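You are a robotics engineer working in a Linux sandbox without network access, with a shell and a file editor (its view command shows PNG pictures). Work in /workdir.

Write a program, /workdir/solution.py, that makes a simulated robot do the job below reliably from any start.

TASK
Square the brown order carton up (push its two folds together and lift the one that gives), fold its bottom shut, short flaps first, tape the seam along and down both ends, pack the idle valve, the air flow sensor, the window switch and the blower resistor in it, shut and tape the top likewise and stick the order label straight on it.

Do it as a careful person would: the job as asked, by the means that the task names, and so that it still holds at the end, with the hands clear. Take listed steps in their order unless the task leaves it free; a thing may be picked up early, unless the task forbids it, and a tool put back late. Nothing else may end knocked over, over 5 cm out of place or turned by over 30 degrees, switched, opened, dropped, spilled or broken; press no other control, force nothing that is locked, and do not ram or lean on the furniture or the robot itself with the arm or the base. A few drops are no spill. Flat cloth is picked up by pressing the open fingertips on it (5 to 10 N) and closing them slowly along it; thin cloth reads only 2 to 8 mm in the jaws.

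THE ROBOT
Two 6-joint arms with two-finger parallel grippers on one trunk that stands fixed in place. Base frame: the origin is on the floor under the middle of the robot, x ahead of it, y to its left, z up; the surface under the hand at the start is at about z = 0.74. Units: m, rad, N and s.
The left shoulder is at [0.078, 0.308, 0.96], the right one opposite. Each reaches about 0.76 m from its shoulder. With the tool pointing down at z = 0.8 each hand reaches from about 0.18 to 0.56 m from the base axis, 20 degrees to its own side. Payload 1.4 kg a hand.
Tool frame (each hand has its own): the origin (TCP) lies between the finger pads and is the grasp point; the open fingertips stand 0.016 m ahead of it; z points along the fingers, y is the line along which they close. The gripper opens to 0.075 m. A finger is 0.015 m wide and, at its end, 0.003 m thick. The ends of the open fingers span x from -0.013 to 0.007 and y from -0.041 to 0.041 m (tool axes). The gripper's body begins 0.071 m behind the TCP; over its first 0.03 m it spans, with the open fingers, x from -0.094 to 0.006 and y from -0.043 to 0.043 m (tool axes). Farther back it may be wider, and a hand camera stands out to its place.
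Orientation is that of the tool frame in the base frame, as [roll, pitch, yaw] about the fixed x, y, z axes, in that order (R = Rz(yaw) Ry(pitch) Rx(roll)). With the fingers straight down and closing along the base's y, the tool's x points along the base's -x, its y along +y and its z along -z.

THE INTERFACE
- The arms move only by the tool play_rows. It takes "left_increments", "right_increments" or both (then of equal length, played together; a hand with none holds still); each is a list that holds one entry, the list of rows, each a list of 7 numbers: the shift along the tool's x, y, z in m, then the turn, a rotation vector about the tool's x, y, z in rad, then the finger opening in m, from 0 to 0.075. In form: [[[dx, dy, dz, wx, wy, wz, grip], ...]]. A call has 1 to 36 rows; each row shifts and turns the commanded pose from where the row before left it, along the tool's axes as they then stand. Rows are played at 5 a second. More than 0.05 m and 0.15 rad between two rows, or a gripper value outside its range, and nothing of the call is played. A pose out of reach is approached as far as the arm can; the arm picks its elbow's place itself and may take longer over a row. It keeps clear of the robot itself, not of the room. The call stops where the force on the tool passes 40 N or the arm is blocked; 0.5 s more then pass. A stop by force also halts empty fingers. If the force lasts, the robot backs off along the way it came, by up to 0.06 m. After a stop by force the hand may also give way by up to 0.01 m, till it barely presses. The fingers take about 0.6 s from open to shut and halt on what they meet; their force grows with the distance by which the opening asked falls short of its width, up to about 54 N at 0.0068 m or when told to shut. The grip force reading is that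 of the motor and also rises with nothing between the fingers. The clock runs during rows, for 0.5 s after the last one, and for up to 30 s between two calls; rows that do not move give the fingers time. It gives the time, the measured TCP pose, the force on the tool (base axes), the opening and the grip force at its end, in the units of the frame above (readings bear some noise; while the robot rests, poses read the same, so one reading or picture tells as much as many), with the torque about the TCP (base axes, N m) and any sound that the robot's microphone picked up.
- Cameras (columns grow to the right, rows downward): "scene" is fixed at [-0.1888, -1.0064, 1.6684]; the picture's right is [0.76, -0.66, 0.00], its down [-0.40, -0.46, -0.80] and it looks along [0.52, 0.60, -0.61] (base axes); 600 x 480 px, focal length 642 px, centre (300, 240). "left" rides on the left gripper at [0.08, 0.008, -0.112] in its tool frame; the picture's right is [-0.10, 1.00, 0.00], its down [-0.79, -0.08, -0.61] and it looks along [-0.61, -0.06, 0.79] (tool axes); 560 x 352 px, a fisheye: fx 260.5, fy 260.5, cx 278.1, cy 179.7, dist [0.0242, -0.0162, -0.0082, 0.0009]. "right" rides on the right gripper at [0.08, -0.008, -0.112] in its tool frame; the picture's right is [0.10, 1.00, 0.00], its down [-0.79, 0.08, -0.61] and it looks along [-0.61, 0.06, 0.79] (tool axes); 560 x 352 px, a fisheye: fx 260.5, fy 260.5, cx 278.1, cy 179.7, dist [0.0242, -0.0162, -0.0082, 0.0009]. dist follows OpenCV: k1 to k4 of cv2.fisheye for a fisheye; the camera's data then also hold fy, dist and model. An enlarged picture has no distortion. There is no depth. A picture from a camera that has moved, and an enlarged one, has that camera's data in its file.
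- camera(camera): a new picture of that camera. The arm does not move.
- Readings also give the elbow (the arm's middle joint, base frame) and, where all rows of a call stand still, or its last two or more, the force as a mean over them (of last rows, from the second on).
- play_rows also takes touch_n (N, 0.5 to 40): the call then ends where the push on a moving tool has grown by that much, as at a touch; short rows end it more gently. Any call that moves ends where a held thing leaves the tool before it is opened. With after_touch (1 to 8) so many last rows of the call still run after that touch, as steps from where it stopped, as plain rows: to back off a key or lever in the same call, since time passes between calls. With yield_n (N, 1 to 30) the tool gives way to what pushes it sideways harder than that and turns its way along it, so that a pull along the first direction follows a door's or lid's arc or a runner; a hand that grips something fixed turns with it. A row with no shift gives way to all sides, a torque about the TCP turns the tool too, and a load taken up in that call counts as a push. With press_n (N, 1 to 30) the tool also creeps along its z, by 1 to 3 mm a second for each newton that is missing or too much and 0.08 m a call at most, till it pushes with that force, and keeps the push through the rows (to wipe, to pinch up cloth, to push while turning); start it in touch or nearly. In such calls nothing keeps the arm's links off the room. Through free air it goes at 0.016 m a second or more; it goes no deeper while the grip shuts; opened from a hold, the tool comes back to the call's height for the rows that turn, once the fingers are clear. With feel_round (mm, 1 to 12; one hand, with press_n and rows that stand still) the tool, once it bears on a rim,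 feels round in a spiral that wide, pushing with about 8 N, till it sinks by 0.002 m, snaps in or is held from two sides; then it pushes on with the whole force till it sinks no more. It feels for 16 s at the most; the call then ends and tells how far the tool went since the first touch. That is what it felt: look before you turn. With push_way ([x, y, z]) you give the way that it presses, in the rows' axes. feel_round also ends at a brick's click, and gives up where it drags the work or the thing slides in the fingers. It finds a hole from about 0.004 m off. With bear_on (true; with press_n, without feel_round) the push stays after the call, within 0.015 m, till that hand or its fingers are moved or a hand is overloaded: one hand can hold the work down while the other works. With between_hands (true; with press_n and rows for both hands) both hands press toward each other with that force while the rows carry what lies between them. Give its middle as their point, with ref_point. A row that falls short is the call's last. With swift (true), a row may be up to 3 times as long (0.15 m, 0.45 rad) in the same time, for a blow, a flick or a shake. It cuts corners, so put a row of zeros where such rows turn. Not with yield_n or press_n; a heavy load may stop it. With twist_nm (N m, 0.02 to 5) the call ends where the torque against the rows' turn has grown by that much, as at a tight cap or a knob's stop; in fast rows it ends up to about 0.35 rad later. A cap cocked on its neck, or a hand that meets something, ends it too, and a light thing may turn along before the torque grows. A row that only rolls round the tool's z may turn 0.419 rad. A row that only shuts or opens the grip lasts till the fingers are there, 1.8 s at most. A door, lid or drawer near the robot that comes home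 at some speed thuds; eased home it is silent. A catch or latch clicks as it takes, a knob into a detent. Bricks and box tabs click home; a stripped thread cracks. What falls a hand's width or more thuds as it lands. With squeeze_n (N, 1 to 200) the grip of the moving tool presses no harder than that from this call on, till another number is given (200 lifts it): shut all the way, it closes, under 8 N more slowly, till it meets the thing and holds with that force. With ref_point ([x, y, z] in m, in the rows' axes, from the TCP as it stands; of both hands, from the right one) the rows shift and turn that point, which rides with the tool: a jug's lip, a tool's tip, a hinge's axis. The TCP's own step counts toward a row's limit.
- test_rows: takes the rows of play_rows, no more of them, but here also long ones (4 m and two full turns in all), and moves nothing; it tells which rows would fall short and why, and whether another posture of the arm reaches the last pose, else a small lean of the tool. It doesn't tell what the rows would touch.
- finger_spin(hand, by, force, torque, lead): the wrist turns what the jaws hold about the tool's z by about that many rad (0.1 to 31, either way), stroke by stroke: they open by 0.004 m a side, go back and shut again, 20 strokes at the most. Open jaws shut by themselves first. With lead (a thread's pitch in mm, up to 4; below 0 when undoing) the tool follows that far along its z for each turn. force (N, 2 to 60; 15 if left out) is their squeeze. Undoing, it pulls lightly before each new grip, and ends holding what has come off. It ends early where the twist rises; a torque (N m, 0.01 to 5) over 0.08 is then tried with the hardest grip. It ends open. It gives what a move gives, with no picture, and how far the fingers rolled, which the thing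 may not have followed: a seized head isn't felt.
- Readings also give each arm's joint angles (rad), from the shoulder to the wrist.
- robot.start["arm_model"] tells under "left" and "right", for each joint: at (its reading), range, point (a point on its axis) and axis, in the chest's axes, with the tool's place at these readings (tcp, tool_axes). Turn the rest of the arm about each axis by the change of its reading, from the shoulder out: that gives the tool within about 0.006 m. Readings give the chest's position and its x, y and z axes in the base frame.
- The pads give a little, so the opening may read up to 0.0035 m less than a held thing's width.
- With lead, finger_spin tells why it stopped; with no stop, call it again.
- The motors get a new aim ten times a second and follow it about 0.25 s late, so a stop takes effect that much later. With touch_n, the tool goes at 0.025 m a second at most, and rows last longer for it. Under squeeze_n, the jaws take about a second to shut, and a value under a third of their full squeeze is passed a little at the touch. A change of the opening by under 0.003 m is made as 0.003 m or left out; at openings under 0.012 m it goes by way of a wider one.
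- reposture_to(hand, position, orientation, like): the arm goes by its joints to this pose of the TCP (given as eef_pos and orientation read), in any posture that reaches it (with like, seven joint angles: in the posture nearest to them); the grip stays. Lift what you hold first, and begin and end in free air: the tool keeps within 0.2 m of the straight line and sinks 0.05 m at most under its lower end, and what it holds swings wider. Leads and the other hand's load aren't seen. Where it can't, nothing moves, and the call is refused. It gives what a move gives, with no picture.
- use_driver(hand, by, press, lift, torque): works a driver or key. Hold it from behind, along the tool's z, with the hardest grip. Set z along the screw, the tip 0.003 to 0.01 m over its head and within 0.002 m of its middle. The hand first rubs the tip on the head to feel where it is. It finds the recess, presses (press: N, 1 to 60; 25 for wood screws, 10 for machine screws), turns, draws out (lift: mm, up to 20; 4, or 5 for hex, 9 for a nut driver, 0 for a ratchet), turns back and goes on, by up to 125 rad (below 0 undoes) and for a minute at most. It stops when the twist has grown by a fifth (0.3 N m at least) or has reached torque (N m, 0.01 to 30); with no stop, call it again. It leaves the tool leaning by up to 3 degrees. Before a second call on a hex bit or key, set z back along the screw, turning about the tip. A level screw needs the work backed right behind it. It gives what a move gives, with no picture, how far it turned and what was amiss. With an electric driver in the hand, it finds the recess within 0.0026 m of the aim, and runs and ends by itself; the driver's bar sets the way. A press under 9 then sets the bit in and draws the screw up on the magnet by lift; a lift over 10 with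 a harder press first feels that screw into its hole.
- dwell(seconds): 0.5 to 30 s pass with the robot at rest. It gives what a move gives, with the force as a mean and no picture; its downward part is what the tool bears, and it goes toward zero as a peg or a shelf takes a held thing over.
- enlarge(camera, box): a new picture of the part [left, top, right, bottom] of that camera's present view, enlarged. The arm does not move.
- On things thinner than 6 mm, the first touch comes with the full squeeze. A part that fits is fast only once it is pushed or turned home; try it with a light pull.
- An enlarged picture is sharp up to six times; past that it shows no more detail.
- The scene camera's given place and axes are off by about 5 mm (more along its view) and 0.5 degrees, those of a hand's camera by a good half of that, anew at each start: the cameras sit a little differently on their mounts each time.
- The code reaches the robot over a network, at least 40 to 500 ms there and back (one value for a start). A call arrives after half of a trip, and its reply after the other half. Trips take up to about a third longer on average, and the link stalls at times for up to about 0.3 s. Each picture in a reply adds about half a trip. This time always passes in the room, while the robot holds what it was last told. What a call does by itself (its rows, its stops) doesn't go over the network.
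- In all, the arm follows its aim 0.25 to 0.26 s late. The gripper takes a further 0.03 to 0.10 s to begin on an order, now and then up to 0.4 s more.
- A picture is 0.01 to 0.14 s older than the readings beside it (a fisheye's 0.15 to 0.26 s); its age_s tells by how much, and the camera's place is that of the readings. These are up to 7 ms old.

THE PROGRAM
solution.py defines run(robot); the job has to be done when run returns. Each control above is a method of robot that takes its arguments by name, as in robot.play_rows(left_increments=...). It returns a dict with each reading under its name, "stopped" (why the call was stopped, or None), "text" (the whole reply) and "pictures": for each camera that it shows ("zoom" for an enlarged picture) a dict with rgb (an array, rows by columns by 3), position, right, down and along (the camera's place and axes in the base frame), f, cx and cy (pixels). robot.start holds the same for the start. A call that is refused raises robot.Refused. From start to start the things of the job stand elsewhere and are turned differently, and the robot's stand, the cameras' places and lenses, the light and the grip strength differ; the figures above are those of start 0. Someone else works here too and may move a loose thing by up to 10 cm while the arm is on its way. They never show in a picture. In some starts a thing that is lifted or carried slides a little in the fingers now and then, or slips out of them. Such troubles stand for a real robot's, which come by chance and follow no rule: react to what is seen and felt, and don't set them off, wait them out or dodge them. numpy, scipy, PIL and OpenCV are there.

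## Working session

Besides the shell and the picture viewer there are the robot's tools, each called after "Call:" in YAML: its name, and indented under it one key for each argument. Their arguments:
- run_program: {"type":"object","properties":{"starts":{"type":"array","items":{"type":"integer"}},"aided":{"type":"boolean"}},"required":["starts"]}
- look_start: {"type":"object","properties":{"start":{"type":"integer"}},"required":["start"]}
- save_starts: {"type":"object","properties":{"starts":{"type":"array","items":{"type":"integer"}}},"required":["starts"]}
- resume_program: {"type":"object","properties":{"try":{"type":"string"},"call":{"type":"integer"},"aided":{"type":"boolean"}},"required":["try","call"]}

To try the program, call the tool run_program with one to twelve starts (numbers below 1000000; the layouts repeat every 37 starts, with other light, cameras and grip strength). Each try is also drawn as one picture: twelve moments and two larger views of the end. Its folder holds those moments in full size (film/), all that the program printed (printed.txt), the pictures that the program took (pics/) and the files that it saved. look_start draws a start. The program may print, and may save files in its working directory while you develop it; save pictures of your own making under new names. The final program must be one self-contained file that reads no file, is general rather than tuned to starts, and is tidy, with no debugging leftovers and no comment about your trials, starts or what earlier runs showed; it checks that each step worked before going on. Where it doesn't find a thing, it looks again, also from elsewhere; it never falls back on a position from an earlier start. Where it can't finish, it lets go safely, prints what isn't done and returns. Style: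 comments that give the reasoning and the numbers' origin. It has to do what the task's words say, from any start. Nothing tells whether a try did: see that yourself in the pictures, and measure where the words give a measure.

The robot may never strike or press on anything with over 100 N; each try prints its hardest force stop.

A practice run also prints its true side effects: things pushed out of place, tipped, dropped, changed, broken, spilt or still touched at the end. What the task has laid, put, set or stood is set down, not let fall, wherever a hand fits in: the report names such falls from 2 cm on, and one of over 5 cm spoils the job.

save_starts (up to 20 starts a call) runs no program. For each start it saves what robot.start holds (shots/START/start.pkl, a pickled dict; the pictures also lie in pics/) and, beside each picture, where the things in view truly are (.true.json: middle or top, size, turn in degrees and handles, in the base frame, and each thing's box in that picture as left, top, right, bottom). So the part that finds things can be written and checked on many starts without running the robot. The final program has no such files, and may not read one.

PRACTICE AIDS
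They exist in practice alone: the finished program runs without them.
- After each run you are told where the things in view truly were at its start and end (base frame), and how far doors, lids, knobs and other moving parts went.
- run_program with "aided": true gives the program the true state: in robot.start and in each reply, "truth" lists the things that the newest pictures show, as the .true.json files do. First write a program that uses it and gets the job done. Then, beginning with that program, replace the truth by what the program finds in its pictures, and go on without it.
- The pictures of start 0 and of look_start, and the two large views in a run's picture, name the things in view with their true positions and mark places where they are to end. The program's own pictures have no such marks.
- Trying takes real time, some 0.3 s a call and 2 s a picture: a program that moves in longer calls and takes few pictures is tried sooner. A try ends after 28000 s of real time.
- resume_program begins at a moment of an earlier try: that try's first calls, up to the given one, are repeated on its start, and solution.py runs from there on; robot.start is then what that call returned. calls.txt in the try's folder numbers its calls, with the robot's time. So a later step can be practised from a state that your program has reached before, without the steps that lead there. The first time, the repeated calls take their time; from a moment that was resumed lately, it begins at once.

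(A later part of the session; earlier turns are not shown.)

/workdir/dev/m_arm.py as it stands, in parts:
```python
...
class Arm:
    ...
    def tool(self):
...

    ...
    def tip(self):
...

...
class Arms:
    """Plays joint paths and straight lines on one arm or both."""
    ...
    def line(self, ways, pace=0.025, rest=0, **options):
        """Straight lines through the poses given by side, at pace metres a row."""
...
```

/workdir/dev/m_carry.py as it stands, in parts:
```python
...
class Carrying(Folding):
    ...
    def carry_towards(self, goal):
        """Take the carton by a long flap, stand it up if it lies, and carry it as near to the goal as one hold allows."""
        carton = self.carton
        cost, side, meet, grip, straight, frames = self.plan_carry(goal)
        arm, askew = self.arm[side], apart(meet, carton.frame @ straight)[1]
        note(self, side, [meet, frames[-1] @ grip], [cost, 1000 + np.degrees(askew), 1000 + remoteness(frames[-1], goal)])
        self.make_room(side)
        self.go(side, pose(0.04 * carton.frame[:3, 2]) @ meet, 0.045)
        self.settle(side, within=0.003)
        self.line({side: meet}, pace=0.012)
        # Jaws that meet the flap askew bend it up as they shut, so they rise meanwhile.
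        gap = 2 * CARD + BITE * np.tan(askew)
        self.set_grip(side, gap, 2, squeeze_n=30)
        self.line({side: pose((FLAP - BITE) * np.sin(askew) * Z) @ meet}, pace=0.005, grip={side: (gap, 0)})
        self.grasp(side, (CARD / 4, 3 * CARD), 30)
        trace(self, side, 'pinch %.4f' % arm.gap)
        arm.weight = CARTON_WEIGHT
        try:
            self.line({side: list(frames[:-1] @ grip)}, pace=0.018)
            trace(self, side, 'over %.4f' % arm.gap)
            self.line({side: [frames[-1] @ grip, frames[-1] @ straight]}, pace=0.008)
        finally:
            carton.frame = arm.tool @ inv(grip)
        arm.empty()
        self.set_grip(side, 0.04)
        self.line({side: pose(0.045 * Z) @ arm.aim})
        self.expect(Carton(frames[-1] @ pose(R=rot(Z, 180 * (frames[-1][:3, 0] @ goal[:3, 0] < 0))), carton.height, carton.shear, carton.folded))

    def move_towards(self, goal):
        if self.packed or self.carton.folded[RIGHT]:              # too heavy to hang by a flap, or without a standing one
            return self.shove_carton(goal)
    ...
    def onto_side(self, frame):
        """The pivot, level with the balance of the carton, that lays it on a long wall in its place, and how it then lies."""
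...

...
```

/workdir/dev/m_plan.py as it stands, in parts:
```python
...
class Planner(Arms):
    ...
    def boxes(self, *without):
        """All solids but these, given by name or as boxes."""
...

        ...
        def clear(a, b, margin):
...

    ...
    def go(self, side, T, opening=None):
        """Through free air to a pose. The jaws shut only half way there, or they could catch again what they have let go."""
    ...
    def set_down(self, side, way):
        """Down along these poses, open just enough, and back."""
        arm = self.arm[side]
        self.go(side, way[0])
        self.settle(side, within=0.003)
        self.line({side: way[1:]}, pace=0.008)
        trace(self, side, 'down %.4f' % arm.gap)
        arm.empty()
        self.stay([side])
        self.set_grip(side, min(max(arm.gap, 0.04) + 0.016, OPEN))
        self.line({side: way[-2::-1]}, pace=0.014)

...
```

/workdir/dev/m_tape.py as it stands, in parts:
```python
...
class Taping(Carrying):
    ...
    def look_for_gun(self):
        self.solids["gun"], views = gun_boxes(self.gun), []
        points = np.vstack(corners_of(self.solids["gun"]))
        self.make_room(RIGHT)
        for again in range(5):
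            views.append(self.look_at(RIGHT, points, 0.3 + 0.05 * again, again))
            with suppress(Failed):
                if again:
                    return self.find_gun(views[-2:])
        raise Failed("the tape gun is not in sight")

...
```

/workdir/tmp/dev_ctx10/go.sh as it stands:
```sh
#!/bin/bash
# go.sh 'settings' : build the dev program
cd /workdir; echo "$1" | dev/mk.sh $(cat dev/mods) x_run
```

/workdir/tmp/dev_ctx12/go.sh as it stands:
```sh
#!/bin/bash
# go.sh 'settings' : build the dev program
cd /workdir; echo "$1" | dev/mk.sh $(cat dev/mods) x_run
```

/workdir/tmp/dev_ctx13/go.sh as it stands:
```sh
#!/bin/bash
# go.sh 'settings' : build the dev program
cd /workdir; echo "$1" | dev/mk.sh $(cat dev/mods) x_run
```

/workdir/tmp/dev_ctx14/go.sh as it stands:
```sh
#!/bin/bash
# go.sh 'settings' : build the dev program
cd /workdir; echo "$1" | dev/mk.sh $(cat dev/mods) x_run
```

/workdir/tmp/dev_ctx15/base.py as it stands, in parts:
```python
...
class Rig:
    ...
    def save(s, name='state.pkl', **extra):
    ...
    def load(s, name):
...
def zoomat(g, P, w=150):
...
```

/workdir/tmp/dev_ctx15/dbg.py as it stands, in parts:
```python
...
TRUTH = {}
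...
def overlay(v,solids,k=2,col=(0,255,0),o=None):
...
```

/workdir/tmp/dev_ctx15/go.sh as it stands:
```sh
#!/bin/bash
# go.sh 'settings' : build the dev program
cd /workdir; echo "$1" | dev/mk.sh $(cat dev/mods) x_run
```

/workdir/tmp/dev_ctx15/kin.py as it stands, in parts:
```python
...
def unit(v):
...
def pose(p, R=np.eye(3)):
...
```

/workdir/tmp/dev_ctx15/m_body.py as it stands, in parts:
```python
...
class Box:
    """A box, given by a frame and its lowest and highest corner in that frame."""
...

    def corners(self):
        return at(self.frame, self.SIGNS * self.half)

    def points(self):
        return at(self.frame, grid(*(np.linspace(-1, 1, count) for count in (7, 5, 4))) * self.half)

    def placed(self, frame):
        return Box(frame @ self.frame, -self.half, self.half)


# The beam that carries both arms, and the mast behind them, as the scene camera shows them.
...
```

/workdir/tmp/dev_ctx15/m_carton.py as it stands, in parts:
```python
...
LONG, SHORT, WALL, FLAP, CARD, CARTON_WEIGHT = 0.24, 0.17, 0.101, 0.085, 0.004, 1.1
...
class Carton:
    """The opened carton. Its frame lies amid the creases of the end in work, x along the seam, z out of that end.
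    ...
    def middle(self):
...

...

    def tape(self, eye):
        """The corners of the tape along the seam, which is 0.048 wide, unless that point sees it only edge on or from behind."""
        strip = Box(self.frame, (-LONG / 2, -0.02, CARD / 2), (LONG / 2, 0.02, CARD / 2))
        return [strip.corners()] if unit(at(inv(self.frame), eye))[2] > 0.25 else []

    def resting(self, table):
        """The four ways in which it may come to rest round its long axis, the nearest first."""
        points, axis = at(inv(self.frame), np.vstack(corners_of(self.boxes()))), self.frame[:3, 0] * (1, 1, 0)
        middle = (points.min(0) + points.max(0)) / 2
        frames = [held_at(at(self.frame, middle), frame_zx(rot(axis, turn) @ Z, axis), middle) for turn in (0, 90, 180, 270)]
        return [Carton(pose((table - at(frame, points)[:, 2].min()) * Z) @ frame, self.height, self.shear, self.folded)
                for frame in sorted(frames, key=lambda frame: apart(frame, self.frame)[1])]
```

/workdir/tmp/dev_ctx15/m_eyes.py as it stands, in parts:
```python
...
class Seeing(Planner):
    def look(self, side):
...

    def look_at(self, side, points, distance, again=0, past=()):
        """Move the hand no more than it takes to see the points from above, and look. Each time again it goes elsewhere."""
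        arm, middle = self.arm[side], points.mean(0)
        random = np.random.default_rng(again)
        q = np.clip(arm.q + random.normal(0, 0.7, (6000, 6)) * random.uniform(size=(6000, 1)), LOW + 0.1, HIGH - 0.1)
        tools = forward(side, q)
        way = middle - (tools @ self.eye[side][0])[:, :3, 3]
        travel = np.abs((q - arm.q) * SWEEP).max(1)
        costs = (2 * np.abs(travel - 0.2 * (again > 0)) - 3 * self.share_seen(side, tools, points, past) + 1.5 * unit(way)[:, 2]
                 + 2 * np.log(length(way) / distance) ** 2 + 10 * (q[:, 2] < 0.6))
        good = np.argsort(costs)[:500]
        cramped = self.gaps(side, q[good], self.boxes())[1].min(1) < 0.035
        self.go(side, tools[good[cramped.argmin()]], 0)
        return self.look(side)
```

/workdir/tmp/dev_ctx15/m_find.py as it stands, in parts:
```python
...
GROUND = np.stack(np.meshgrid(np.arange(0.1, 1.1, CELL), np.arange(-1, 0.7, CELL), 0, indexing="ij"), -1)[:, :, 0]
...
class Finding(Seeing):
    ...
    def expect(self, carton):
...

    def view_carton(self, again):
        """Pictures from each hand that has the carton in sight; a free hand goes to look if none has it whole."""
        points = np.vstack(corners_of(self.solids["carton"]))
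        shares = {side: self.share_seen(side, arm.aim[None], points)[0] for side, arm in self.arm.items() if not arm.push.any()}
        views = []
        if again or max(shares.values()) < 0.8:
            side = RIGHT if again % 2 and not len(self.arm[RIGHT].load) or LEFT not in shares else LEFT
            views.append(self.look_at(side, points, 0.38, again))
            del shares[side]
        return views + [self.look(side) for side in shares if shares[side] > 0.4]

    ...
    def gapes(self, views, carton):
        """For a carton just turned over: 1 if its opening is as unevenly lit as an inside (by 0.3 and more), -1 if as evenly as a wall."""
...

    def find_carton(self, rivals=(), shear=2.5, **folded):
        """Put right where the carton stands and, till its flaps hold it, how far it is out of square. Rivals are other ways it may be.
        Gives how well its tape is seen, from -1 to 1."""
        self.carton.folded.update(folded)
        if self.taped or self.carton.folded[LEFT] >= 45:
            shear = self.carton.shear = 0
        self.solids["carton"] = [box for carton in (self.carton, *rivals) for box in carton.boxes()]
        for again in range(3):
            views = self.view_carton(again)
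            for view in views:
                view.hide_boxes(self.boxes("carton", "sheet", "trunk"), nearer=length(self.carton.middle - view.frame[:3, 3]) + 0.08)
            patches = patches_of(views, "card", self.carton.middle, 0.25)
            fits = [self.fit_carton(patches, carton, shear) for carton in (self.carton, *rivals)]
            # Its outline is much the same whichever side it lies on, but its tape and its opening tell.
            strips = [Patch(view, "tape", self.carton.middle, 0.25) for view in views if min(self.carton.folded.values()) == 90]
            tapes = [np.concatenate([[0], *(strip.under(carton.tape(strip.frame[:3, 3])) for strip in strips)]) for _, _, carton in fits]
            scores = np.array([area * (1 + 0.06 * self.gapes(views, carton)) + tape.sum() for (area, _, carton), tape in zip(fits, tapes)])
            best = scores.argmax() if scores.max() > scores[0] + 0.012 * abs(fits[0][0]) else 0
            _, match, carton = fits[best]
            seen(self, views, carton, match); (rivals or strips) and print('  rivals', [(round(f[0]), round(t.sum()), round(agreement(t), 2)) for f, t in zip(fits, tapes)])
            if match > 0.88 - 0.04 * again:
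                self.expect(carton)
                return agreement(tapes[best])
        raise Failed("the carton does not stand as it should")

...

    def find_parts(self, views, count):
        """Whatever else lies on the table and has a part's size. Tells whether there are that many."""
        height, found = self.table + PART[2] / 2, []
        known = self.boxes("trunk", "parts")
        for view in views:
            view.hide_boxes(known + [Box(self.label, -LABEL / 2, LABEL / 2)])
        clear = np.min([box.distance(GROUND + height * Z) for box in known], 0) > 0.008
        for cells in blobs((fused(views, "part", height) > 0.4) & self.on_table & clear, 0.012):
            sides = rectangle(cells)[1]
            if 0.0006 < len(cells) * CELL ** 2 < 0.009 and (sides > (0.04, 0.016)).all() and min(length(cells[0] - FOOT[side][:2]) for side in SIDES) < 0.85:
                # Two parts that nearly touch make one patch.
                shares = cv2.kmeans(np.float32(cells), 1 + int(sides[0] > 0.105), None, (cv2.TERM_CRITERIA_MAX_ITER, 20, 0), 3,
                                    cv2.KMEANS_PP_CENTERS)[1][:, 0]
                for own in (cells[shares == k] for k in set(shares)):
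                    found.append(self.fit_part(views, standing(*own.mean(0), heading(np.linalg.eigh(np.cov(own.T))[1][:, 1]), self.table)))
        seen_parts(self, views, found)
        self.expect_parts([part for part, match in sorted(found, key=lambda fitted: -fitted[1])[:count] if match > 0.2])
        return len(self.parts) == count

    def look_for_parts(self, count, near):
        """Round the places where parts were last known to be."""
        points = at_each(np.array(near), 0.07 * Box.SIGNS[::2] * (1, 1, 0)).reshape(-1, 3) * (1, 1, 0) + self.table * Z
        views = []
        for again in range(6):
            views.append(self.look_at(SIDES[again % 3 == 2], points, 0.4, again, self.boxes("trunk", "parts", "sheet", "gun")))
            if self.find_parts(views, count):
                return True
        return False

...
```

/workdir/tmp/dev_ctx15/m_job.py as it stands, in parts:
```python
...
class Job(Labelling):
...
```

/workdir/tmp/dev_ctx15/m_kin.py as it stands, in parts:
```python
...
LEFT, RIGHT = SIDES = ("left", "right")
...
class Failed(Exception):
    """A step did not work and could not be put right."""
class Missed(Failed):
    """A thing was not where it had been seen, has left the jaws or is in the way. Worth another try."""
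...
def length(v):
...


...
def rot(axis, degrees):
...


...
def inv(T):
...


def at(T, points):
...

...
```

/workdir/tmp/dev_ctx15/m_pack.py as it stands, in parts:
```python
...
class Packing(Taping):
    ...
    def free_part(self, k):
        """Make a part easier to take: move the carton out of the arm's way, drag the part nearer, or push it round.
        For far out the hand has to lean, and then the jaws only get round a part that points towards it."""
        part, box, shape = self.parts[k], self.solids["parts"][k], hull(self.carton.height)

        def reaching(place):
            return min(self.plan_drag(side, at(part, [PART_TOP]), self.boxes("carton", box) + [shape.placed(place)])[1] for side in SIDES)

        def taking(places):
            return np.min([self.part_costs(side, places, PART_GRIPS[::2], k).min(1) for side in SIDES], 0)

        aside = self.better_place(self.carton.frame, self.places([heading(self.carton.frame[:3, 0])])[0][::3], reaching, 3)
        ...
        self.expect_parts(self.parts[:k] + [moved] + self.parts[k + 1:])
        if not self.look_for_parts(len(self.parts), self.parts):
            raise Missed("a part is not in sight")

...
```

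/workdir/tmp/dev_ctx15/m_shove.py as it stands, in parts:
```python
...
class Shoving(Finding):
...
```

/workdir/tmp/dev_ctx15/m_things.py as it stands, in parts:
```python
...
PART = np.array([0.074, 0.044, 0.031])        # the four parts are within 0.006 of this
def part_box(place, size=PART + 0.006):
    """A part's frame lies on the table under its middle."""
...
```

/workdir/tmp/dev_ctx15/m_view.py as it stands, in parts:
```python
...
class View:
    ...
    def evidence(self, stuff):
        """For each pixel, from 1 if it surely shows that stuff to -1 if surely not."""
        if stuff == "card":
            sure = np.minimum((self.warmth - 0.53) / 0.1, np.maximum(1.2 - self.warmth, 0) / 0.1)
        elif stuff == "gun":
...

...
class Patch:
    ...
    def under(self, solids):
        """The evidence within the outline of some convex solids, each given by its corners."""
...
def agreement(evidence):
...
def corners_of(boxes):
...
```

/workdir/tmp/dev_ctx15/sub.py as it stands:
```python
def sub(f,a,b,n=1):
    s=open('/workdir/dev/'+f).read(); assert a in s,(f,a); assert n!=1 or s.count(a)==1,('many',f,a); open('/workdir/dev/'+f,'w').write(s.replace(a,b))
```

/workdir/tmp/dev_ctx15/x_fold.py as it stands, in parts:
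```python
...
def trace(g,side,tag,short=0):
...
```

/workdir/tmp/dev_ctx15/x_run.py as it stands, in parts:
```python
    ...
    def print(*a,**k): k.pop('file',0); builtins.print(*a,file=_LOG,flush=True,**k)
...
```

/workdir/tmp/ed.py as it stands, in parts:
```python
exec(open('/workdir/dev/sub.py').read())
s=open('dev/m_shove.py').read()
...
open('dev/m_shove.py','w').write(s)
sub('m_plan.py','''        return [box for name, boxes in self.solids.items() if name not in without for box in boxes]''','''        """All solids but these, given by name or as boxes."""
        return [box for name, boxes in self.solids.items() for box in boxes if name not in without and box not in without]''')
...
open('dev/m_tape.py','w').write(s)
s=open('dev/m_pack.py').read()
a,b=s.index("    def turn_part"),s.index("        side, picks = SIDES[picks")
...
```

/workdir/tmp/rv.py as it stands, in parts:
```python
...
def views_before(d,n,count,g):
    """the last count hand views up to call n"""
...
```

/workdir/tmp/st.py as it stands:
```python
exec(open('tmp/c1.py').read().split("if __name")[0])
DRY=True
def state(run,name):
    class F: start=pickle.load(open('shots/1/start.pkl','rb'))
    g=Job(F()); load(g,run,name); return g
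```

View /workdir/tmp/a.png

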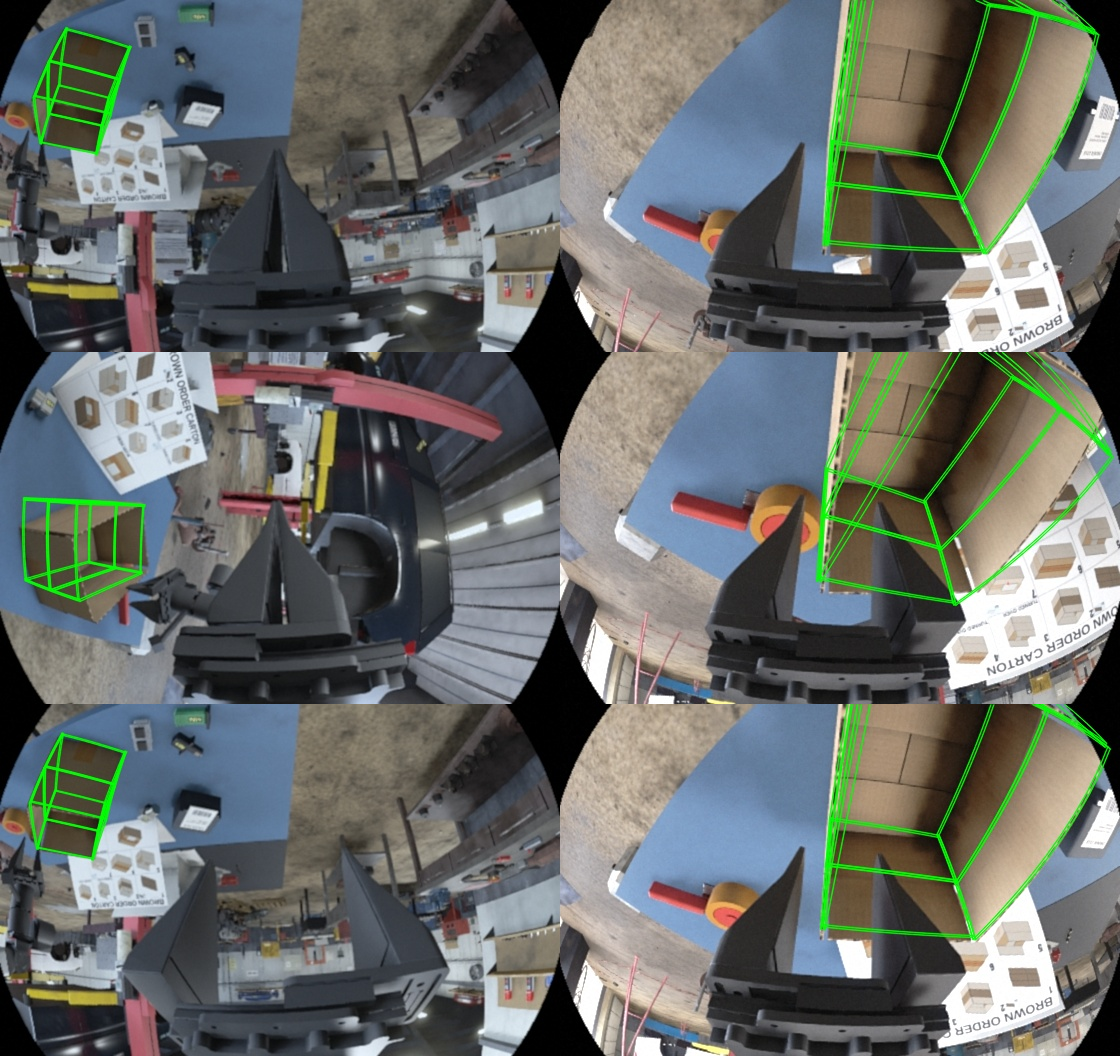

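```bash
cd /workdir; cat > tmp/fe.py <<'E'
import os; os.environ['OMP_NUM_THREADS']=os.environ['OPENBLAS_NUM_THREADS']='1'
exec(open('tmp/rv.py').read())
import builtins,json
rows=[]
for d in sorted(glob.glob('runs/094_start*')+glob.glob('runs/082_start*')):
    calls=[l.split() for l in open(d+'/calls.txt') if l[0].isdigit()]
    pics=sorted([f for f in glob.glob(d+'/pics/*.png') if '/000_' not in f],key=lambda f:int(f.split('/')[-1].split('_')[0]))
    cams=[int(re.search(r'\d+',c[0])[0]) for c in calls if re.search('camera|enlarge',' '.join(c))]; pic=dict(zip(cams,pics))
    R=[];step=0
    for l in open(d+'/log.txt'):
        if l.startswith('== '): step=int(l.split()[1])
        m=re.match(r'  seen \[(\d+)\].*match (\S+) \[(.*?)\] yaw (\S+).*true (.*) \[(.*)\] (\S+)',l)
        if not m or float(m[2])<.84: continue
        n=int(m[1]); mid=np.array(m[3].split(),float); err=np.array(m[6].split(),float)
        ds=[round(length(np.array(json.load(open(pic[k][:-3]+'json'))['position'])-mid),2) for k in (n-1,n) if k in pic and 'scene' not in pic[k]]
        R.append([d[-3:],step,n,float(m[2]),mid,err,float(m[7]),ds])
    if len(R)<5: continue
    a=np.radians(np.median([r[6] for r in R])); res=np.array([r[5][:2]-1000*a*np.array([-r[4][1],r[4][0]]) for r in R]); res-=np.median(res,0)
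    rows+=[(r[0],r[1],r[2],r[3],length(e),r[6]-np.degrees(a),r[7],r[4][2]) for r,e in zip(R,res)]
pickle.dump(rows,open('tmp/fe.pkl','wb'))
for lo,hi in ((0,.22),(.22,.27),(.27,.32),(.32,.4),(.4,.5),(.5,.6),(.6,.7),(.7,1.2)):
  for k in (1,2):
    s=np.array([(r[4],abs(r[5])) for r in rows if len(r[6])==k and lo<=min(r[6])<hi])
    if len(s): builtins.print(lo,hi,k,len(s),np.percentile(s,(50,90),axis=0).round(1).T.tolist())
for r in rows:
    if r[4]>12 or abs(r[5])>5: builtins.print(r[:4],round(r[4]),round(r[5]),[float(x) for x in r[6]],r[7])
E
python3 tmp/fe.py
```

```text
0 0.22 2 16 [[3.7, 9.1], [0.8, 1.8]]
0.22 0.27 1 3 [[3.2, 6.7], [1.4, 1.6]]
0.22 0.27 2 61 [[3.0, 76.8], [0.4, 1.2]]
0.27 0.32 1 1 [[2.2, 2.2], [0.2, 0.2]]
0.27 0.32 2 130 [[2.4, 6.7], [0.4, 1.6]]
0.32 0.4 1 18 [[3.7, 8.8], [0.6, 1.1]]
0.32 0.4 2 59 [[2.7, 10.5], [0.7, 2.1]]
0.4 0.5 1 38 [[3.4, 6.9], [0.6, 1.3]]
0.4 0.5 2 85 [[3.8, 57.8], [0.7, 3.6]]
0.5 0.6 1 12 [[3.7, 6.7], [0.5, 1.5]]
0.5 0.6 2 19 [[3.1, 6.3], [0.6, 1.3]]
0.6 0.7 1 28 [[3.2, 4.9], [0.4, 1.5]]
0.6 0.7 2 6 [[3.8, 3.8], [0.1, 0.4]]
0.7 1.2 1 5 [[3.5, 7.1], [0.9, 2.2]]
('t41', 3, 150, 0.977) 12 10 [0.52, 0.43] 0.87
('t41', 4, 229, 0.908) 13 -1 [0.37, 0.44] 0.87
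('t47', 3, 136, 0.985) 13 9 [0.47, 0.48] 0.88
('t47', 7, 448, 0.962) 17 -2 [0.68, 0.3] 0.797
('t53', 6, 407, 0.983) 76 0 [0.45, 0.25] 0.816
('t53', 6, 424, 0.995) 76 0 [0.44] 0.816
('t53', 6, 440, 0.995) 76 0 [0.44] 0.816
('t53', 6, 457, 0.994) 77 0 [0.44] 0.816
('t53', 6, 475, 0.981) 77 0 [0.44, 0.24] 0.816
('t53', 6, 493, 0.98) 77 0 [0.44, 0.24] 0.816
('t53', 6, 511, 0.981) 77 0 [0.44, 0.25] 0.816
('t53', 6, 529, 0.978) 77 0 [0.44, 0.25] 0.816
('t53', 6, 547, 0.983) 77 0 [0.44, 0.25] 0.816
('t53', 6, 565, 0.981) 77 0 [0.44, 0.25] 0.816
('t53', 6, 582, 0.978) 77 0 [0.44, 0.25] 0.816
('t53', 6, 599, 0.984) 77 0 [0.44, 0.24] 0.816
('t60', 4, 194, 0.974) 12 2 [0.41, 0.51] 0.882
('t60', 5, 488, 0.977) 17 1 [0.61, 0.2] 0.882
('t60', 5, 629, 0.992) 15 2 [0.61] 0.882
('t62', 3, 117, 0.986) 14 9 [0.4, 0.49] 0.878
('t62', 6, 567, 0.912) 16 -1 [0.38, 0.24] 0.878
('t64', 3, 71, 0.974) 27 5 [0.48, 0.51] 0.862
('t64', 8, 621, 0.991) 12 0 [0.47, 0.57] 0.779
('t83', 7, 287, 0.97) 11 -6 [0.66, 0.32] 0.789
('100', 7, 327, 0.902) 50 -4 [0.62, 0.3] 0.79
('101', 7, 372, 0.956) 12 1 [0.68, 0.32] 0.785
('102', 6, 347, 0.953) 39 0 [0.42, 0.29] 0.796
('102', 7, 363, 0.992) 78 0 [0.7, 0.46] 0.83
('102', 7, 372, 0.989) 79 0 [0.7, 0.46] 0.83
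('102', 7, 381, 0.987) 79 0 [0.7, 0.46] 0.83
('102', 7, 390, 0.99) 79 0 [0.7, 0.46] 0.83
('102', 7, 399, 0.989) 79 0 [0.7, 0.46] 0.83
('102', 7, 408, 0.985) 80 1 [0.7, 0.46] 0.83
('102', 7, 417, 0.987) 79 0 [0.7, 0.46] 0.83
('102', 7, 426, 0.986) 79 0 [0.7, 0.46] 0.83
('102', 7, 435, 0.987) 79 0 [0.7, 0.46] 0.83
('103', 7, 366, 0.967) 16 2 [0.74, 0.31] 0.778
('103', 7, 379, 0.885) 24 -14 [0.68, 0.32] 0.778
('103', 7, 424, 0.98) 6 -6 [0.89, 0.55] 0.778
('103', 7, 439, 0.958) 28 5 [0.75, 0.31] 0.778
('103', 7, 456, 0.879) 26 -16 [0.69, 0.32] 0.778
('104', 7, 335, 0.972) 18 0 [0.66, 0.31] 0.784
('109', 3, 119, 0.991) 8 7 [0.47, 0.46] 0.863
('111', 3, 117, 0.988) 6 6 [0.5, 0.49] 0.865
```

```bash
cd /workdir; cp -r dev tmp/dev_ctx16; python3 - <<'E'
exec(open('/workdir/dev/sub.py').read())
sub('m_eyes.py','''    def look_at(self, side, points, distance, again=0, past=()):
        """Move the hand no more than it takes to see the points from above, and look. Each time again it goes elsewhere."""''','''    def face(self, side, points, distance, again=0, past=()):
        """Move the hand no more than it takes to see the points from above. Each time again it goes elsewhere."""''')
sub('m_eyes.py','''        self.go(side, tools[good[cramped.argmin()]], 0)
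        return self.look(side)''','''        self.go(side, tools[good[cramped.argmin()]], 0)

    def look_at(self, side, *where):
        self.face(side, *where)
        return self.look(side)''')
sub('m_carry.py','''carton.height, carton.shear, carton.folded))

    def move_towards''','''carton.height, carton.shear, carton.folded))
        self.face(side, self.carton.corners(), 0.38)              # from right above a flap its outline tells little

    def move_towards''')
sub('m_carton.py','''    def tape(self, eye):
        """The corners of the tape along the seam, which is 0.048 wide, unless that point sees it only edge on or from behind."""
        strip = Box(self.frame, (-LONG / 2, -0.02, CARD / 2), (LONG / 2, 0.02, CARD / 2))
        return [strip.corners()] if unit(at(inv(self.frame), eye))[2] > 0.25 else []
''','''    def corners(self):
        return np.vstack(corners_of(self.boxes()))

    def tape(self, eye, ends):
        """The corners of the tape, which is 0.048 wide, along the seam or down the ends, unless that point sees it edge on or from behind."""
        pieces = [(self.frame @ pose(CARD / 2 * Z), LONG / 2)]
        if ends:
            pieces = [(self.frame @ pose((way * (LONG + CARD) / 2, 0, -0.02), rot(Y, 90 * way)), 0.02) for way in (1, -1)]
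        return [Box(frame, (-half, -0.02, 0), (half, 0.02, 0)).corners() for frame, half in pieces if unit(at(inv(frame), eye))[2] > 0.25]
''')
sub('m_carton.py','at(inv(self.frame), np.vstack(corners_of(self.boxes())))','at(inv(self.frame), self.corners())')
sub('m_find.py','''            tapes = [np.concatenate([[0], *(strip.under(carton.tape(strip.frame[:3, 3])) for strip in strips)]) for _, _, carton in fits]
            scores = np.array([area * (1 + 0.06 * self.gapes(views, carton)) + tape.sum() for (area, _, carton), tape in zip(fits, tapes)])
''','''
            def tape(carton, ends):
                return np.concatenate([[0], *(strip.under(carton.tape(strip.frame[:3, 3], ends)) for strip in strips)])

            scores = np.array([area * (1 + 0.06 * self.gapes(views, carton)) + tape(carton, False).sum() + 2 * tape(carton, True).sum()
                               for area, _, carton in fits])
''')
sub('m_find.py',"""[(round(f[0]), round(t.sum()), round(agreement(t), 2)) for f, t in zip(fits, tapes)])""","""[(round(f[0]), round(float(self.gapes(views, f[2])), 1), round(tape(f[2], 0).sum()), round(tape(f[2], 1).sum()), round(float(agreement(tape(f[2], 0))), 2)) for f in fits])""")
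sub('m_find.py','return agreement(tapes[best])','return agreement(tape(carton, False))')
sub('m_find.py','''        for again in range(3):
            views = self.view_carton''','''        for again in range(5):
            views = self.view_carton''')
sub('m_view.py','''        if stuff == "card":
            sure = np.minimum((self.warmth - 0.53) / 0.1,''','''        if stuff == "card":                               # where it is brightly lit its red is cut off
            sure = np.minimum((self.warmth - np.interp(self.light, (0.15, 0.4), (0.53, 0.46))) / 0.1,''')
sub('m_plan.py','''        trace(self, side, 'down %.4f' % arm.gap)
''','''        trace(self, side, 'down %.4f' % arm.gap)
        if arm.tool[2, 3] > way[-1][2, 3] + 0.03:
            self.line({side: way[-2::-1]}, pace=0.014)
            raise Missed("something is in the way")
''')
E
grep -n "look_at(" dev/m_*.py dev/stubs.py | cut -c1-200; cat dev/stubs.py | head -70; grep -B1 -A12 "SAVED shoved" runs/094_start102/log.txt | cut -c1-220 | tail -40
```

```text
dev/m_erect.py:57:            views += [self.look_at(side, points, 0.42, again) for side in SIDES]
dev/m_eyes.py:117:    def look_at(self, side, *where):
dev/m_find.py:78:            views.append(self.look_at(side, points, 0.38, again))
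dev/m_find.py:217:            views.append(self.look_at(SIDES[again % 3 == 2], points, 0.4, again, self.boxes("trunk", "parts", "sheet", "gun")))
dev/m_label.py:28:        self.find_label([self.look_at(side, points, 0.25, again) for again in range(2)])
dev/m_label.py:67:            views.append(self.look_at(other(side), np.vstack(corners_of(self.solids["label"])), 0.25, again))
dev/m_label.py:127:            views.append(self.look_at(side, points, 0.3))
dev/m_tape.py:94:            views.append(self.look_at(RIGHT, points, 0.3 + 0.05 * again, again))
def _find_all(self):
    self.__dict__.update(self.robot.world); self.eye=W['eye']; self.on_table=within(self.outline,GROUND)>.004
    for h,q in zip(SIDES,TOUR[-1]): self.arm[h].q=q.copy(); self.arm[h].grip=0; self.arm[h].sent=forward(h,q)
    self.gun_home=self.gun; self.wait(.5); self.expect_parts([pose((*b.frame[:2,3],self.table),b.frame[:3,:3]) for b in self.solids['parts']])
Finding.find_all=_find_all
class NoView:
    def hide_boxes(self,*a,**k): pass
class Patch:
    def __init__(self,*a): pass
    def under(self,s): return np.ones(1000)
Finding.look=lambda self,side:NoView()
Finding.fit_part=lambda self,v,guess,t=0:(guess,1)
seen_parts=lambda *a:None
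def _find_carton(self,rivals=(),shear=0,**k): self.carton.folded.update(k); self.expect(self.carton); self.view_carton(0); return 1
Finding.find_carton=_find_carton
def _fg(self,views): self.solids['gun']=gun_boxes(self.gun); return True
Finding.find_gun=_fg
_shove=Shoving.shove
def _sh(self,frame,thing,gyr,goal,own):
    r=_shove(self,frame,thing,gyr,goal,own); LOG.append('SHOVE%d'%(100*gyr))
    return r
_drag=Shoving.drag
def _dr(self,tracks,press,boxes): LOG.append('DRAG%d:%d'%(len(tracks),press)); _drag(self,tracks,press,boxes)
Shoving.drag=_dr
Shoving.shove=_sh
Finding.find_flat=Finding.find_label=lambda self,views:None
patches_of=lambda *a,**k:[]
fit=lambda patches,model,guess,*a,**k:(np.asarray(guess,float),1)
def _grasp(self,side,widths,squeeze): self.set_grip(side,np.mean(widths),7); a=self.arm[side]; a.held,a.taken_at=a.gap,a.aim
Arms.grasp=_grasp
Taping.check_strip=lambda *a:None
_lay=Taping.lay_strip
Taping.lay_strip=lambda self:(_lay(self),True)[1]
_missed=Missed.__init__
def _m(self,*a): LOG.append('MISSED(%s in %s)'%(a[0][4:],'>'.join(f.name for f in traceback.extract_stack()[-6:-1] if f.name not in('persist','run','go','route','line')))); _missed(self,*a)
Missed.__init__=_m
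def _lfp(self,count,near):
    if len(self.parts)<count: raise Failed('parts')
    return True
Finding.look_for_parts=_lfp
_route=Planner.route
def _rt(self,side,goal,opening):
    try: return _route(self,side,goal,opening)
    except Missed:
        for q in (self.arm[side].q,goal):
            c,f=self.gaps(side,q,[],opening); t={n:round(1000*self.gaps(side,q,b,opening,alone=True)[1].min()) for n,b in self.solids.items()}
            LOG.append('NOWAY(%s q%s mate %.0f ball %d %s)'%(forward(side,q)[:3,3].round(2),np.degrees(q).round().astype(int),1000*f.min(),f.argmin(),{n:v for n,v in t.items() if v<30}))
        raise
Planner.route=_rt

if os.environ.get('TOP'):
    exec(open('/workdir/tmp/top.py').read().split('\n',1)[1].rsplit('if __name__',1)[0]); IMS=[]
    def _w(cls,name):
        f=getattr(cls,name)
        def h(self,*a,**k):
            try: return f(self,*a,**k)
            finally: IMS.append(topview(self,name+' '+LOG[-1][:30],k=190)); sheet(IMS[-20:],5)
        setattr(cls,name,h)
    for n in ('clear_flat','lay_ready','move_towards','stow','turn_upright','lay_gun_ready','stick_label','free_part'): _w(Job,n)

Taping.find_gun_in_hand=lambda self:None
  cost here 0.0 best 0.0
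SAVED shoved after call 302 t=745
quarter_turn right[0.] [(-27, 58, 36)]
   l up err [  3. -25.  33.] [-5.  4. -1.]
   r up err [-10.  28.   6.] [-6.  4.  0.]
   t=771.5 bbf=90 fbf=90 lbf=90 rbf=90 lw=89  box [ 0.487 -0.225  0.883] yaw -80.5 z [-0. -0. -1.]
  seen [320] t=784 match 0.991 [ 0.453 -0.191  0.879] yaw -93.2 shear 0.0 moved [-34.  53.] | true lw=89 [-12.   8.  -4.] -3.0
  rivals [(34034, 0, np.float64(0.0)), (34994, 6606, np.float64(1.0)), (35053, 0, np.float64(0.0))]
  cost here 2.1 best 0.2
shove left[   0.   1063.76 1015.31] [(27, -20, -64)]
  shove from [ 0.453 -0.191] -93 to [ 0.449 -0.251] -93 goal [ 0.46 -0.25] -95
  seen [329] t=809 match 0.997 [ 0.45  -0.247  0.879] yaw -93.2 shear 0.0 moved [0. 4.] | true lw=89 [-10.  -0.  -5.] -0.5
  rivals [(22527, 3451, np.float64(0.67))]
  cost here 0.0 best 0.0
SAVED shoved_329 after call 329 t=809
quarter_turn right[0.] [(-9, 52, -36)]
   l up err [ -2. -10.  13.] [-8. 12. -2.]
   r up err [-4.  7.  4.] [-8. -4. -3.]
   t=833.0 bbf=90 fbf=90 lbf=90 rbf=90 lw=89  box [ 0.495 -0.252  0.883] yaw -92.9 z [-0.99  0.05  0.11]
  seen [347] t=845 match 0.953 [ 0.455 -0.246  0.796] yaw -92.9 shear 0.0 moved [-38.   4.] | true lw=89 [-51.   4. -43.] 1.4
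  rivals [(41295, 0, np.float64(0.0)), (40153, -5932, np.float64(-0.99)), (40330, 0, np.float64(0.0))]
SAVED s7 after call 347 t=845
== 7 packing the parts [347] t=845
  work cost 30.2
workplace right[1.65] [(62, 57, -24)]
carry_towards right[   0. 1000. 1000.] [(0, 0, 96), (0, 0, 48)]
  seen [363] t=886 match 0.992 [ 0.44 -0.25  0.83] yaw -94.3 shear 0.0 moved [-15.  -4.] | true lw=89 [-90.   5.  -5.] 1.1
```

```bash
cd /workdir; dev/go.sh ''; cat > tmp/p2.py <<'E'
exec(open('tmp/rv.py').read())
import builtins
print=builtins.print
seen=lambda g,v,c,m:print('  seen',round(m,3),c.middle.round(3),c.frame[:3,2].round(1))
for d in sorted(glob.glob('runs/094_start*')):
    L=open(d+'/log.txt').read().split('\n'); calls=[l.split() for l in open(d+'/calls.txt') if l[0].isdigit()]
    for i,l in enumerate(L):
        m=re.match(r'SAVED (shoved\S*)',l)
        if not m: continue
        s=[x for x in L[i:] if x.startswith('  seen')]
        if not s: continue
        n=int(re.search(r'\[(\d+)\]',s[0])[1]); g=state(d[5:],m[1]); cnt=1+(calls[n-2][-1]=='camera')
        views=views_before(d,n,cnt,g); g.view_carton=lambda again:views
        before=g.carton; g.expect(Carton(g.onto_side(before.frame)[1],before.height,0,before.folded))
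        print(d[-3:],n,s[0][20:60],s[0][-28:])
        try: g.find_carton([before]+[c for c in g.carton.resting(g.table)[1:] if c.frame[2,2]<-.5])
        except Failed as e: print(e)
E
timeout 550 python3 tmp/p2.py
```

```text
100 297 atch 0.982 [ 0.469 -0.11   0.827] yaw -6  lw=89 [ -3.   3. -12.] -1.2
  seen 0.984 [ 0.47  -0.11   0.827] [0.9 0.4 0. ]
  rivals [(43533, 0.0, 0, 479, 0.0), (42187, 0.0, -7016, -2063, -1.0), (42276, -1.0, 0, -203, 0.0)]
101 339 atch 0.975 [ 0.55  -0.145  0.822] yaw -7 e lw=90 [  5. -14.  -5.] 0.2
  seen 0.976 [ 0.55  -0.147  0.822] [1.  0.3 0. ]
  rivals [(48748, -0.0, 0, 86, 0.0), (48328, 0.0, -6394, -2389, -0.99), (48481, -1.0, 0, -302, 0.0)]
102 320 atch 0.991 [ 0.453 -0.191  0.879] yaw -9  lw=89 [-12.   8.  -4.] -3.0
  seen 0.992 [ 0.452 -0.193  0.879] [0. 0. 1.]
  rivals [(34250, -0.0, 0, -632, 0.0), (35137, 0.0, 6609, 1155, 1.0), (35170, 0.0, 0, -371, 0.0)]
102 347 atch 0.953 [ 0.455 -0.246  0.796] yaw -9 e lw=89 [-51.   4. -43.] 1.4
  seen 0.996 [ 0.499 -0.249  0.832] [ 1.  -0.1  0. ]
  rivals [(41446, -0.0, 0, 651, 0.0), (40369, -0.0, -5904, -2222, -0.99), (40505, 1.0, 0, -359, 0.0)]
103 335 atch 0.977 [ 0.596 -0.229  0.814] yaw -8  lw=90 [ -4. -29. -11.] -3.3
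  seen 0.976 [ 0.595 -0.232  0.814] [1.  0.1 0. ]
  rivals [(32049, 0.0, 0, 541, 0.0), (31928, 0.0, -4527, -2109, -0.99), (32376, -1.0, 0, 0, 0.0)]
104 303 atch 0.991 [ 0.523 -0.193  0.82 ] yaw -7  lw=89 [  5.   0. -14.] -0.4
  seen 0.991 [ 0.522 -0.195  0.82 ] [1.  0.2 0. ]
  rivals [(47404, -0.0, 0, 431, 0.0), (46894, 0.0, -7596, -2106, -0.98), (46937, -0.1, 0, -216, 0.0)]
107 307 atch 0.984 [ 0.479 -0.26   0.831] yaw -7 true lw=90 [ 7. 13. -5.] 0.8
  seen 0.986 [ 0.479 -0.261  0.831] [1.  0.3 0. ]
  rivals [(49133, -0.0, 0, 149, 0.0), (47603, 0.0, -7965, -2202, -1.0), (47750, -1.0, 0, -269, 0.0)]
108 320 atch 0.992 [ 0.571 -0.147  0.829] yaw -6 e lw=89 [ -2.  12. -23.] 0.3
  seen 0.993 [ 0.57  -0.149  0.829] [0.9 0.4 0. ]
  rivals [(27024, -0.0, 0, -160, 0.0), (26111, 0.0, -5123, -606, -0.99), (26374, -1.0, 0, 0, 0.0)]
109 298 atch 0.987 [ 0.513 -0.287  0.817] yaw -6 true lw=90 [-8.  4. -5.] 0.7
  seen 0.986 [ 0.512 -0.288  0.817] [0.9 0.4 0. ]
  rivals [(49122, -0.0, 0, 84, 0.0), (48296, 0.0, -8839, -1486, -1.0), (48474, -1.0, 0, 0, 0.0)]
110 302 atch 0.973 [ 0.482 -0.273  0.831] yaw -6 true lw=88 [-2.  0. -3.] 0.5
  seen 0.972 [ 0.481 -0.274  0.831] [0.9 0.4 0. ]
  rivals [(49162, -0.0, 0, 206, 0.0), (48320, -0.0, -8469, -1956, -1.0), (48349, -1.0, 0, 0, 0.0)]
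111 316 atch 0.994 [ 0.499 -0.191  0.865] yaw -9 true lw=90 [ 4. 16. -5.] 1.5
  seen 0.995 [ 0.497 -0.192  0.865] [0. 0. 1.]
  rivals [(36769, -0.0, 0, -657, 0.0), (37812, -0.0, 6954, 1245, 1.0), (37920, 0.4, 0, -397, 0.0)]
111 342 atch 0.996 [ 0.519 -0.189  0.865] yaw -9 true lw=90 [ 4. 17. -5.] 1.2
  seen 0.997 [ 0.518 -0.191  0.865] [0. 0. 1.]
  rivals [(29216, -0.0, 0, -509, 0.0), (30134, -0.0, 5303, 144, 0.99), (30201, -0.0, 0, -395, 0.0)]
111 369 atch 0.996 [ 0.539 -0.192  0.865] yaw -1 rue lw=90 [ 8. 25. -5.] -0.8
  seen 0.997 [ 0.537 -0.194  0.865] [0. 0. 1.]
  rivals [(31034, -0.0, 0, -561, 0.0), (31930, -0.0, 6120, 32, 1.0), (32064, -0.3, 0, -407, 0.0)]
111 387 atch 0.989 [ 0.646 -0.227  0.818] yaw -1 rue lw=90 [ 5. 21. -4.] -0.6
  seen 0.991 [ 0.644 -0.229  0.818] [ 0.7 -0.7  0. ]
  rivals [(35656, 0.0, 0, 255, 0.0), (35188, 0.0, -5255, -1546, -0.99), (35118, -1.0, 0, -350, 0.0)]
```

```bash
cd /workdir; python3 - <<'E'
exec(open('/workdir/dev/sub.py').read())
sub('m_find.py','''    def find_parts(self, views, count):
        """Whatever else lies on the table and has a part's size. Tells whether there are that many."""''','''    def find_parts(self, views, count, region=True):
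        """Whatever else lies on that region of the table and has a part's size. Tells whether there are that many."""''')
sub('m_find.py','& self.on_table & clear, 0.012)','& self.on_table & clear & region, 0.012)')
sub('m_find.py','''"""Round the places where parts were last known to be."""''','''"""Ever wider round the places where parts were last known to be."""''')
sub('m_find.py','''        views = []
        for again in range(6):''','''        views, away = [], length(GROUND[:, :, None, :2] - np.array(near)[:, :2, 3]).min(-1)
        for again in range(6):''')
sub('m_find.py','if self.find_parts(views, count):','if self.find_parts(views, count, away < 0.2 + 0.1 * again):')
sub('m_pack.py','self.look_for_parts(len(self.parts), self.parts):','self.look_for_parts(len(self.parts), self.parts + [part]):')
E
cat > tmp/e5.py <<'E'
RESUME=('094_start103','s7'); FIRST=7; LAST=8
IMS=[]; N=[0]
def shot(g,tag):
    trace(g,RIGHT,tag); TRUTH.clear(); a=g.arm[RIGHT]
    z=zoomat(g,np.array([.74,-.13,.76]),110)['rgb']; v=g.look(RIGHT); c=overlay(v,[part_box(p,PART) for p in g.parts],1)[...,::-1]
    t=TRUTH.get('idle valve',{}); print('     q',np.degrees(a.q).round(),'j',np.degrees(a.joints).round(),'tip',a.tip.round(3),'valve',t.get('centre'),t.get('yaw'))
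    IMS.append(np.vstack([cv2.resize(z,(320,256)),c[20:276,120:440]])[...,::-1]); z=IMS+[0*IMS[0]]*(-len(IMS)%5); cv2.imwrite('x.png',np.vstack([np.hstack(z[i:i+5]) for i in range(0,len(z),5)]))
def line(self,ways,**k):
    shot(self,'before'); Arms.line(self,ways,**k)
def drag(self,*a):
    save(self,'predrag'); Job.line=line
    try: Shoving.drag(self,*a)
    finally: Job.line=Arms.line
    N[0]+=1
    if N[0]>1: raise Failed('x')
Job.drag=drag
E
dev/go.sh "$(cat tmp/e5.py)"
```

```text
(no output)
```

Call:
resume_program:
  try: "094_start103"
  call: 353
  aided: true

```text
start 103: the program ran to its end; ended at 1037 s after 73 calls; force stops 0; side effects: none; picture: runs/101_start103/film.png
truly, at the start (base frame, m): brown order carton middle [0.499, -0.179, 0.738], turned -76.0 degrees; idle valve middle [0.757, -0.128, 0.754], turned 103.0 degrees; brown order carton inside top [0.456, -0.189, 0.825], turned -76.0 degrees; air flow sensor middle [0.597, 0.058, 0.749], turned 2.0 degrees; window switch middle [0.475, 0.014, 0.752], turned -21.0 degrees; blower resistor middle [0.468, 0.131, 0.751], turned -107.0 degrees; order label middle [0.759, 0.041, 0.811], turned -128.0 degrees; brown order carton left bottom flap middle [0.404, -0.165, 0.745], turned to 0.0 degrees (shut 90.0, open 0.0); brown order carton front bottom flap middle [0.408, -0.201, 0.738], turned to 0.0 degrees (shut 90.0, open 0.0); brown order carton left wall middle [0.491, -0.144, 0.745], turned to 2.0 degrees (shut 90.0, open 0.0); brown order carton back bottom flap middle [0.448, -0.366, 0.748], turned to 0.0 degrees (shut 90.0, open 0.0); brown order carton back wall middle [0.539, -0.344, 0.748], turned to 178.0 degrees (shut 90.0, open 0.0); brown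 order carton left top flap middle [0.578, -0.123, 0.745], turned to 0.0 degrees (shut 90.0, open 0.0); brown order carton front top flap middle [0.59, -0.157, 0.738], turned to 0.0 degrees (shut 90.0, open 0.0); brown order carton back top flap middle [0.63, -0.322, 0.748], turned to 0.0 degrees (shut 90.0, open 0.0)
truly, at the end (base frame, m): brown order carton middle [0.596, -0.319, 0.788], turned -48.0 degrees; idle valve middle [0.737, -0.137, 0.754], turned 96.0 degrees; air flow sensor middle [0.597, 0.058, 0.749], turned 2.0 degrees; window switch middle [0.475, 0.014, 0.752], turned -21.0 degrees; blower resistor middle [0.468, 0.131, 0.751], turned -107.0 degrees; order label middle [0.759, 0.041, 0.811], turned -128.0 degrees; brown order carton back top flap middle [0.467, -0.435, 0.884], turned to -1.3 degrees (shut 90.0, open 0.0); brown order carton left top flap middle [0.45, -0.286, 0.879], turned to 0.2 degrees (shut 90.0, open 0.0); brown order carton back wall middle [0.467, -0.435, 0.79], turned to 90.3 degrees (shut 90.0, open 0.0); brown order carton left wall middle [0.45, -0.286, 0.789], turned to 89.7 degrees (shut 90.0, open 0.0); brown order carton right top flap middle [0.613, -0.467, 0.879], turned to 0.1 degrees (shut 90.0, open 0.0); brown order carton front top flap middle [0.596, -0.319, 0.882], turned to 0.8 degrees (shut 90.0, open 0.0)
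truly, parts that move: brown order carton left bottom flap turns from 90 (shut) to 0 (open) degrees: 0 at the start, 0 to 118 on the way, 89.8 at the end; brown order carton front bottom flap turns from 90 (shut) to 0 (open) degrees: 0 at the start, -3.5 to 90.5 on the way, 90.1 at the end; brown order carton left wall turns from 90 (shut) to 0 (open) degrees: 2 at the start, 2 to 135 on the way, 89.7 at the end; brown order carton back bottom flap turns from 90 (shut) to 0 (open) degrees: 0 at the start, -8.8 to 90.3 on the way, 89.6 at the end; brown order carton back wall turns from 90 (shut) to 0 (open) degrees: 178 at the start, 45 to 178 on the way, 90.3 at the end; brown order carton left top flap turns from 90 (shut) to 0 (open) degrees: 0 at the start, 0 to 0.2 on the way, 0.2 at the end; brown order carton front top flap turns from 90 (shut) to 0 (open) degrees: 0 at the start, -0.5 to 7.6 on the way, 0.8 at the end; brown order carton back top flap turns from 90 (shut) to 0 (open) degrees: 0 at the start, -3.8 to 3.4 on the way, -1.3 at the end
FAILED step 7 x
```

```bash
cd /workdir; grep -v "^  File\|^    [a-z~^ ]*[a-z~^(]" runs/101_start103/log.txt | cut -c1-200 | head -60; grep "valve" runs/101_start103/log.txt | cut -c1-200
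```

```text
== 7 packing the parts [353] t=877
  work cost 30.0
workplace right[3.72] [(63, 55, -22)]
carry_towards right[   0.06 1000.   1000.  ] [(0, 0, 87), (0, 0, 48)]
   r pinch 0.0030 err [ 0.  0. -2.] [-3.  1.  1.]
   r over 0.0030 err [ 1. -0.  2.] [-7.  1. -3.]
  seen [367] t=913 match 0.974 [ 0.523 -0.23   0.778] yaw -50.3 shear 0.0 moved [ 3. -5.] | true lw=90 [ -1. -24. -11.] -3.2
  work cost 3.5
workplace right[3.46] [(63, 55, -22)]
  cost here 30.0 best 1.0
carry_towards right[   0.04 1000.   1000.  ] [(6, -8, 51), (9, -5, 28)]
   r pinch 0.0030 err [-0.  2. -1.] [-2.  0.  1.]
   r over 0.0030 err [-3. -3. -0.] [-6.  2. -4.]
  seen [382] t=946 match 0.991 [ 0.523 -0.403  0.778] yaw -49.0 shear 0.0 moved [ 3. -3.] | true lw=90 [ -8. -26. -11.] -1.1
  cost here 0.5 best 0.5
  draw in: 352.3 to 3.2, reach 1.1 [-0.1  0.   0. ]
SAVED predrag after call 382 t=946
drag right[   1.07 1100.  ] [(60, -15, 45), (55, -16, 46), (44, -17, 47)]
   r before err [ 2. -1.  4.] [-2. -2.  2.]
   r before err [ 2. -1.  1.] [1. 0. 8.]
   r there err [-21.  -9. -29.] [ 6.  0. -0.]
   r before err [-21.  -9. -29.] [ 6.  0. -0.]
  parts [401] 0.483 -0.009 y-24 m0.86 | 0.476 0.111 y68 m0.88 | 0.759 -0.167 y-57 m0.55 | 0.600 0.030 y-3 m0.26
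  cost here 0.5 best 0.5
  draw in: 386.6 to 3.0, reach 1.0 [-0.1  -0.05  0.  ]
SAVED predrag_401 after call 401 t=981
drag right[   0.96 1111.8 ] [(60, -4, -42), (64, -23, -41), (51, -38, -22)]
   r before err [ 8.  2. 16.] [ 0.  0. -2.]
   r before err [1. 0. 1.] [-6. -1.  9.]
   r there err [-15.   2. -28.] [ 2.  0. -1.]
   r before err [-15.   2. -28.] [ 2.  0. -1.]
Traceback (most recent call last):
<run_path>.Failed: x

   t=1035.4 lw=90  box [ 0.531 -0.377  0.789] yaw -48.0 z [0.01 0.01 1.  ]
     q [ 12.  77.  45.  -2. -15.  45.] j [ 12.  77.  45.  -3. -16.  45.] tip [ 0.774 -0.168  0.787] valve [0.757, -0.128, 0.754] 103.0
     q [ 12.  81.  44.  -4. -15.  45.] j [ 12.  81.  43.  -5. -16.  45.] tip [ 0.775 -0.168  0.758] valve [0.758, -0.128, 0.754] 103.0
     q [ 14.  61.  73.   2. -17.  47.] j [ 14.  62.  74.   5. -17.  47.] tip [ 0.654 -0.176  0.728] valve [0.753, -0.129, 0.754] 103.0
     q [ 14.  77.  45.  -2.  -4. -42.] j [ 14.  77.  43.  -3.  -5. -43.] tip [ 0.776 -0.163  0.799] valve [0.753, -0.129, 0.754] 103.0
     q [ 14.  81.  44.  -4.  -4. -42.] j [ 14.  81.  43.  -5.  -5. -43.] tip [ 0.769 -0.164  0.758] valve [0.753, -0.129, 0.754] 103.0
     q [ 20.  66.  73. -10. -38. -22.] j [ 20.  68.  73.  -7. -37. -22.] tip [ 0.654 -0.215  0.729] valve [0.737, -0.137, 0.754] 96.0
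```

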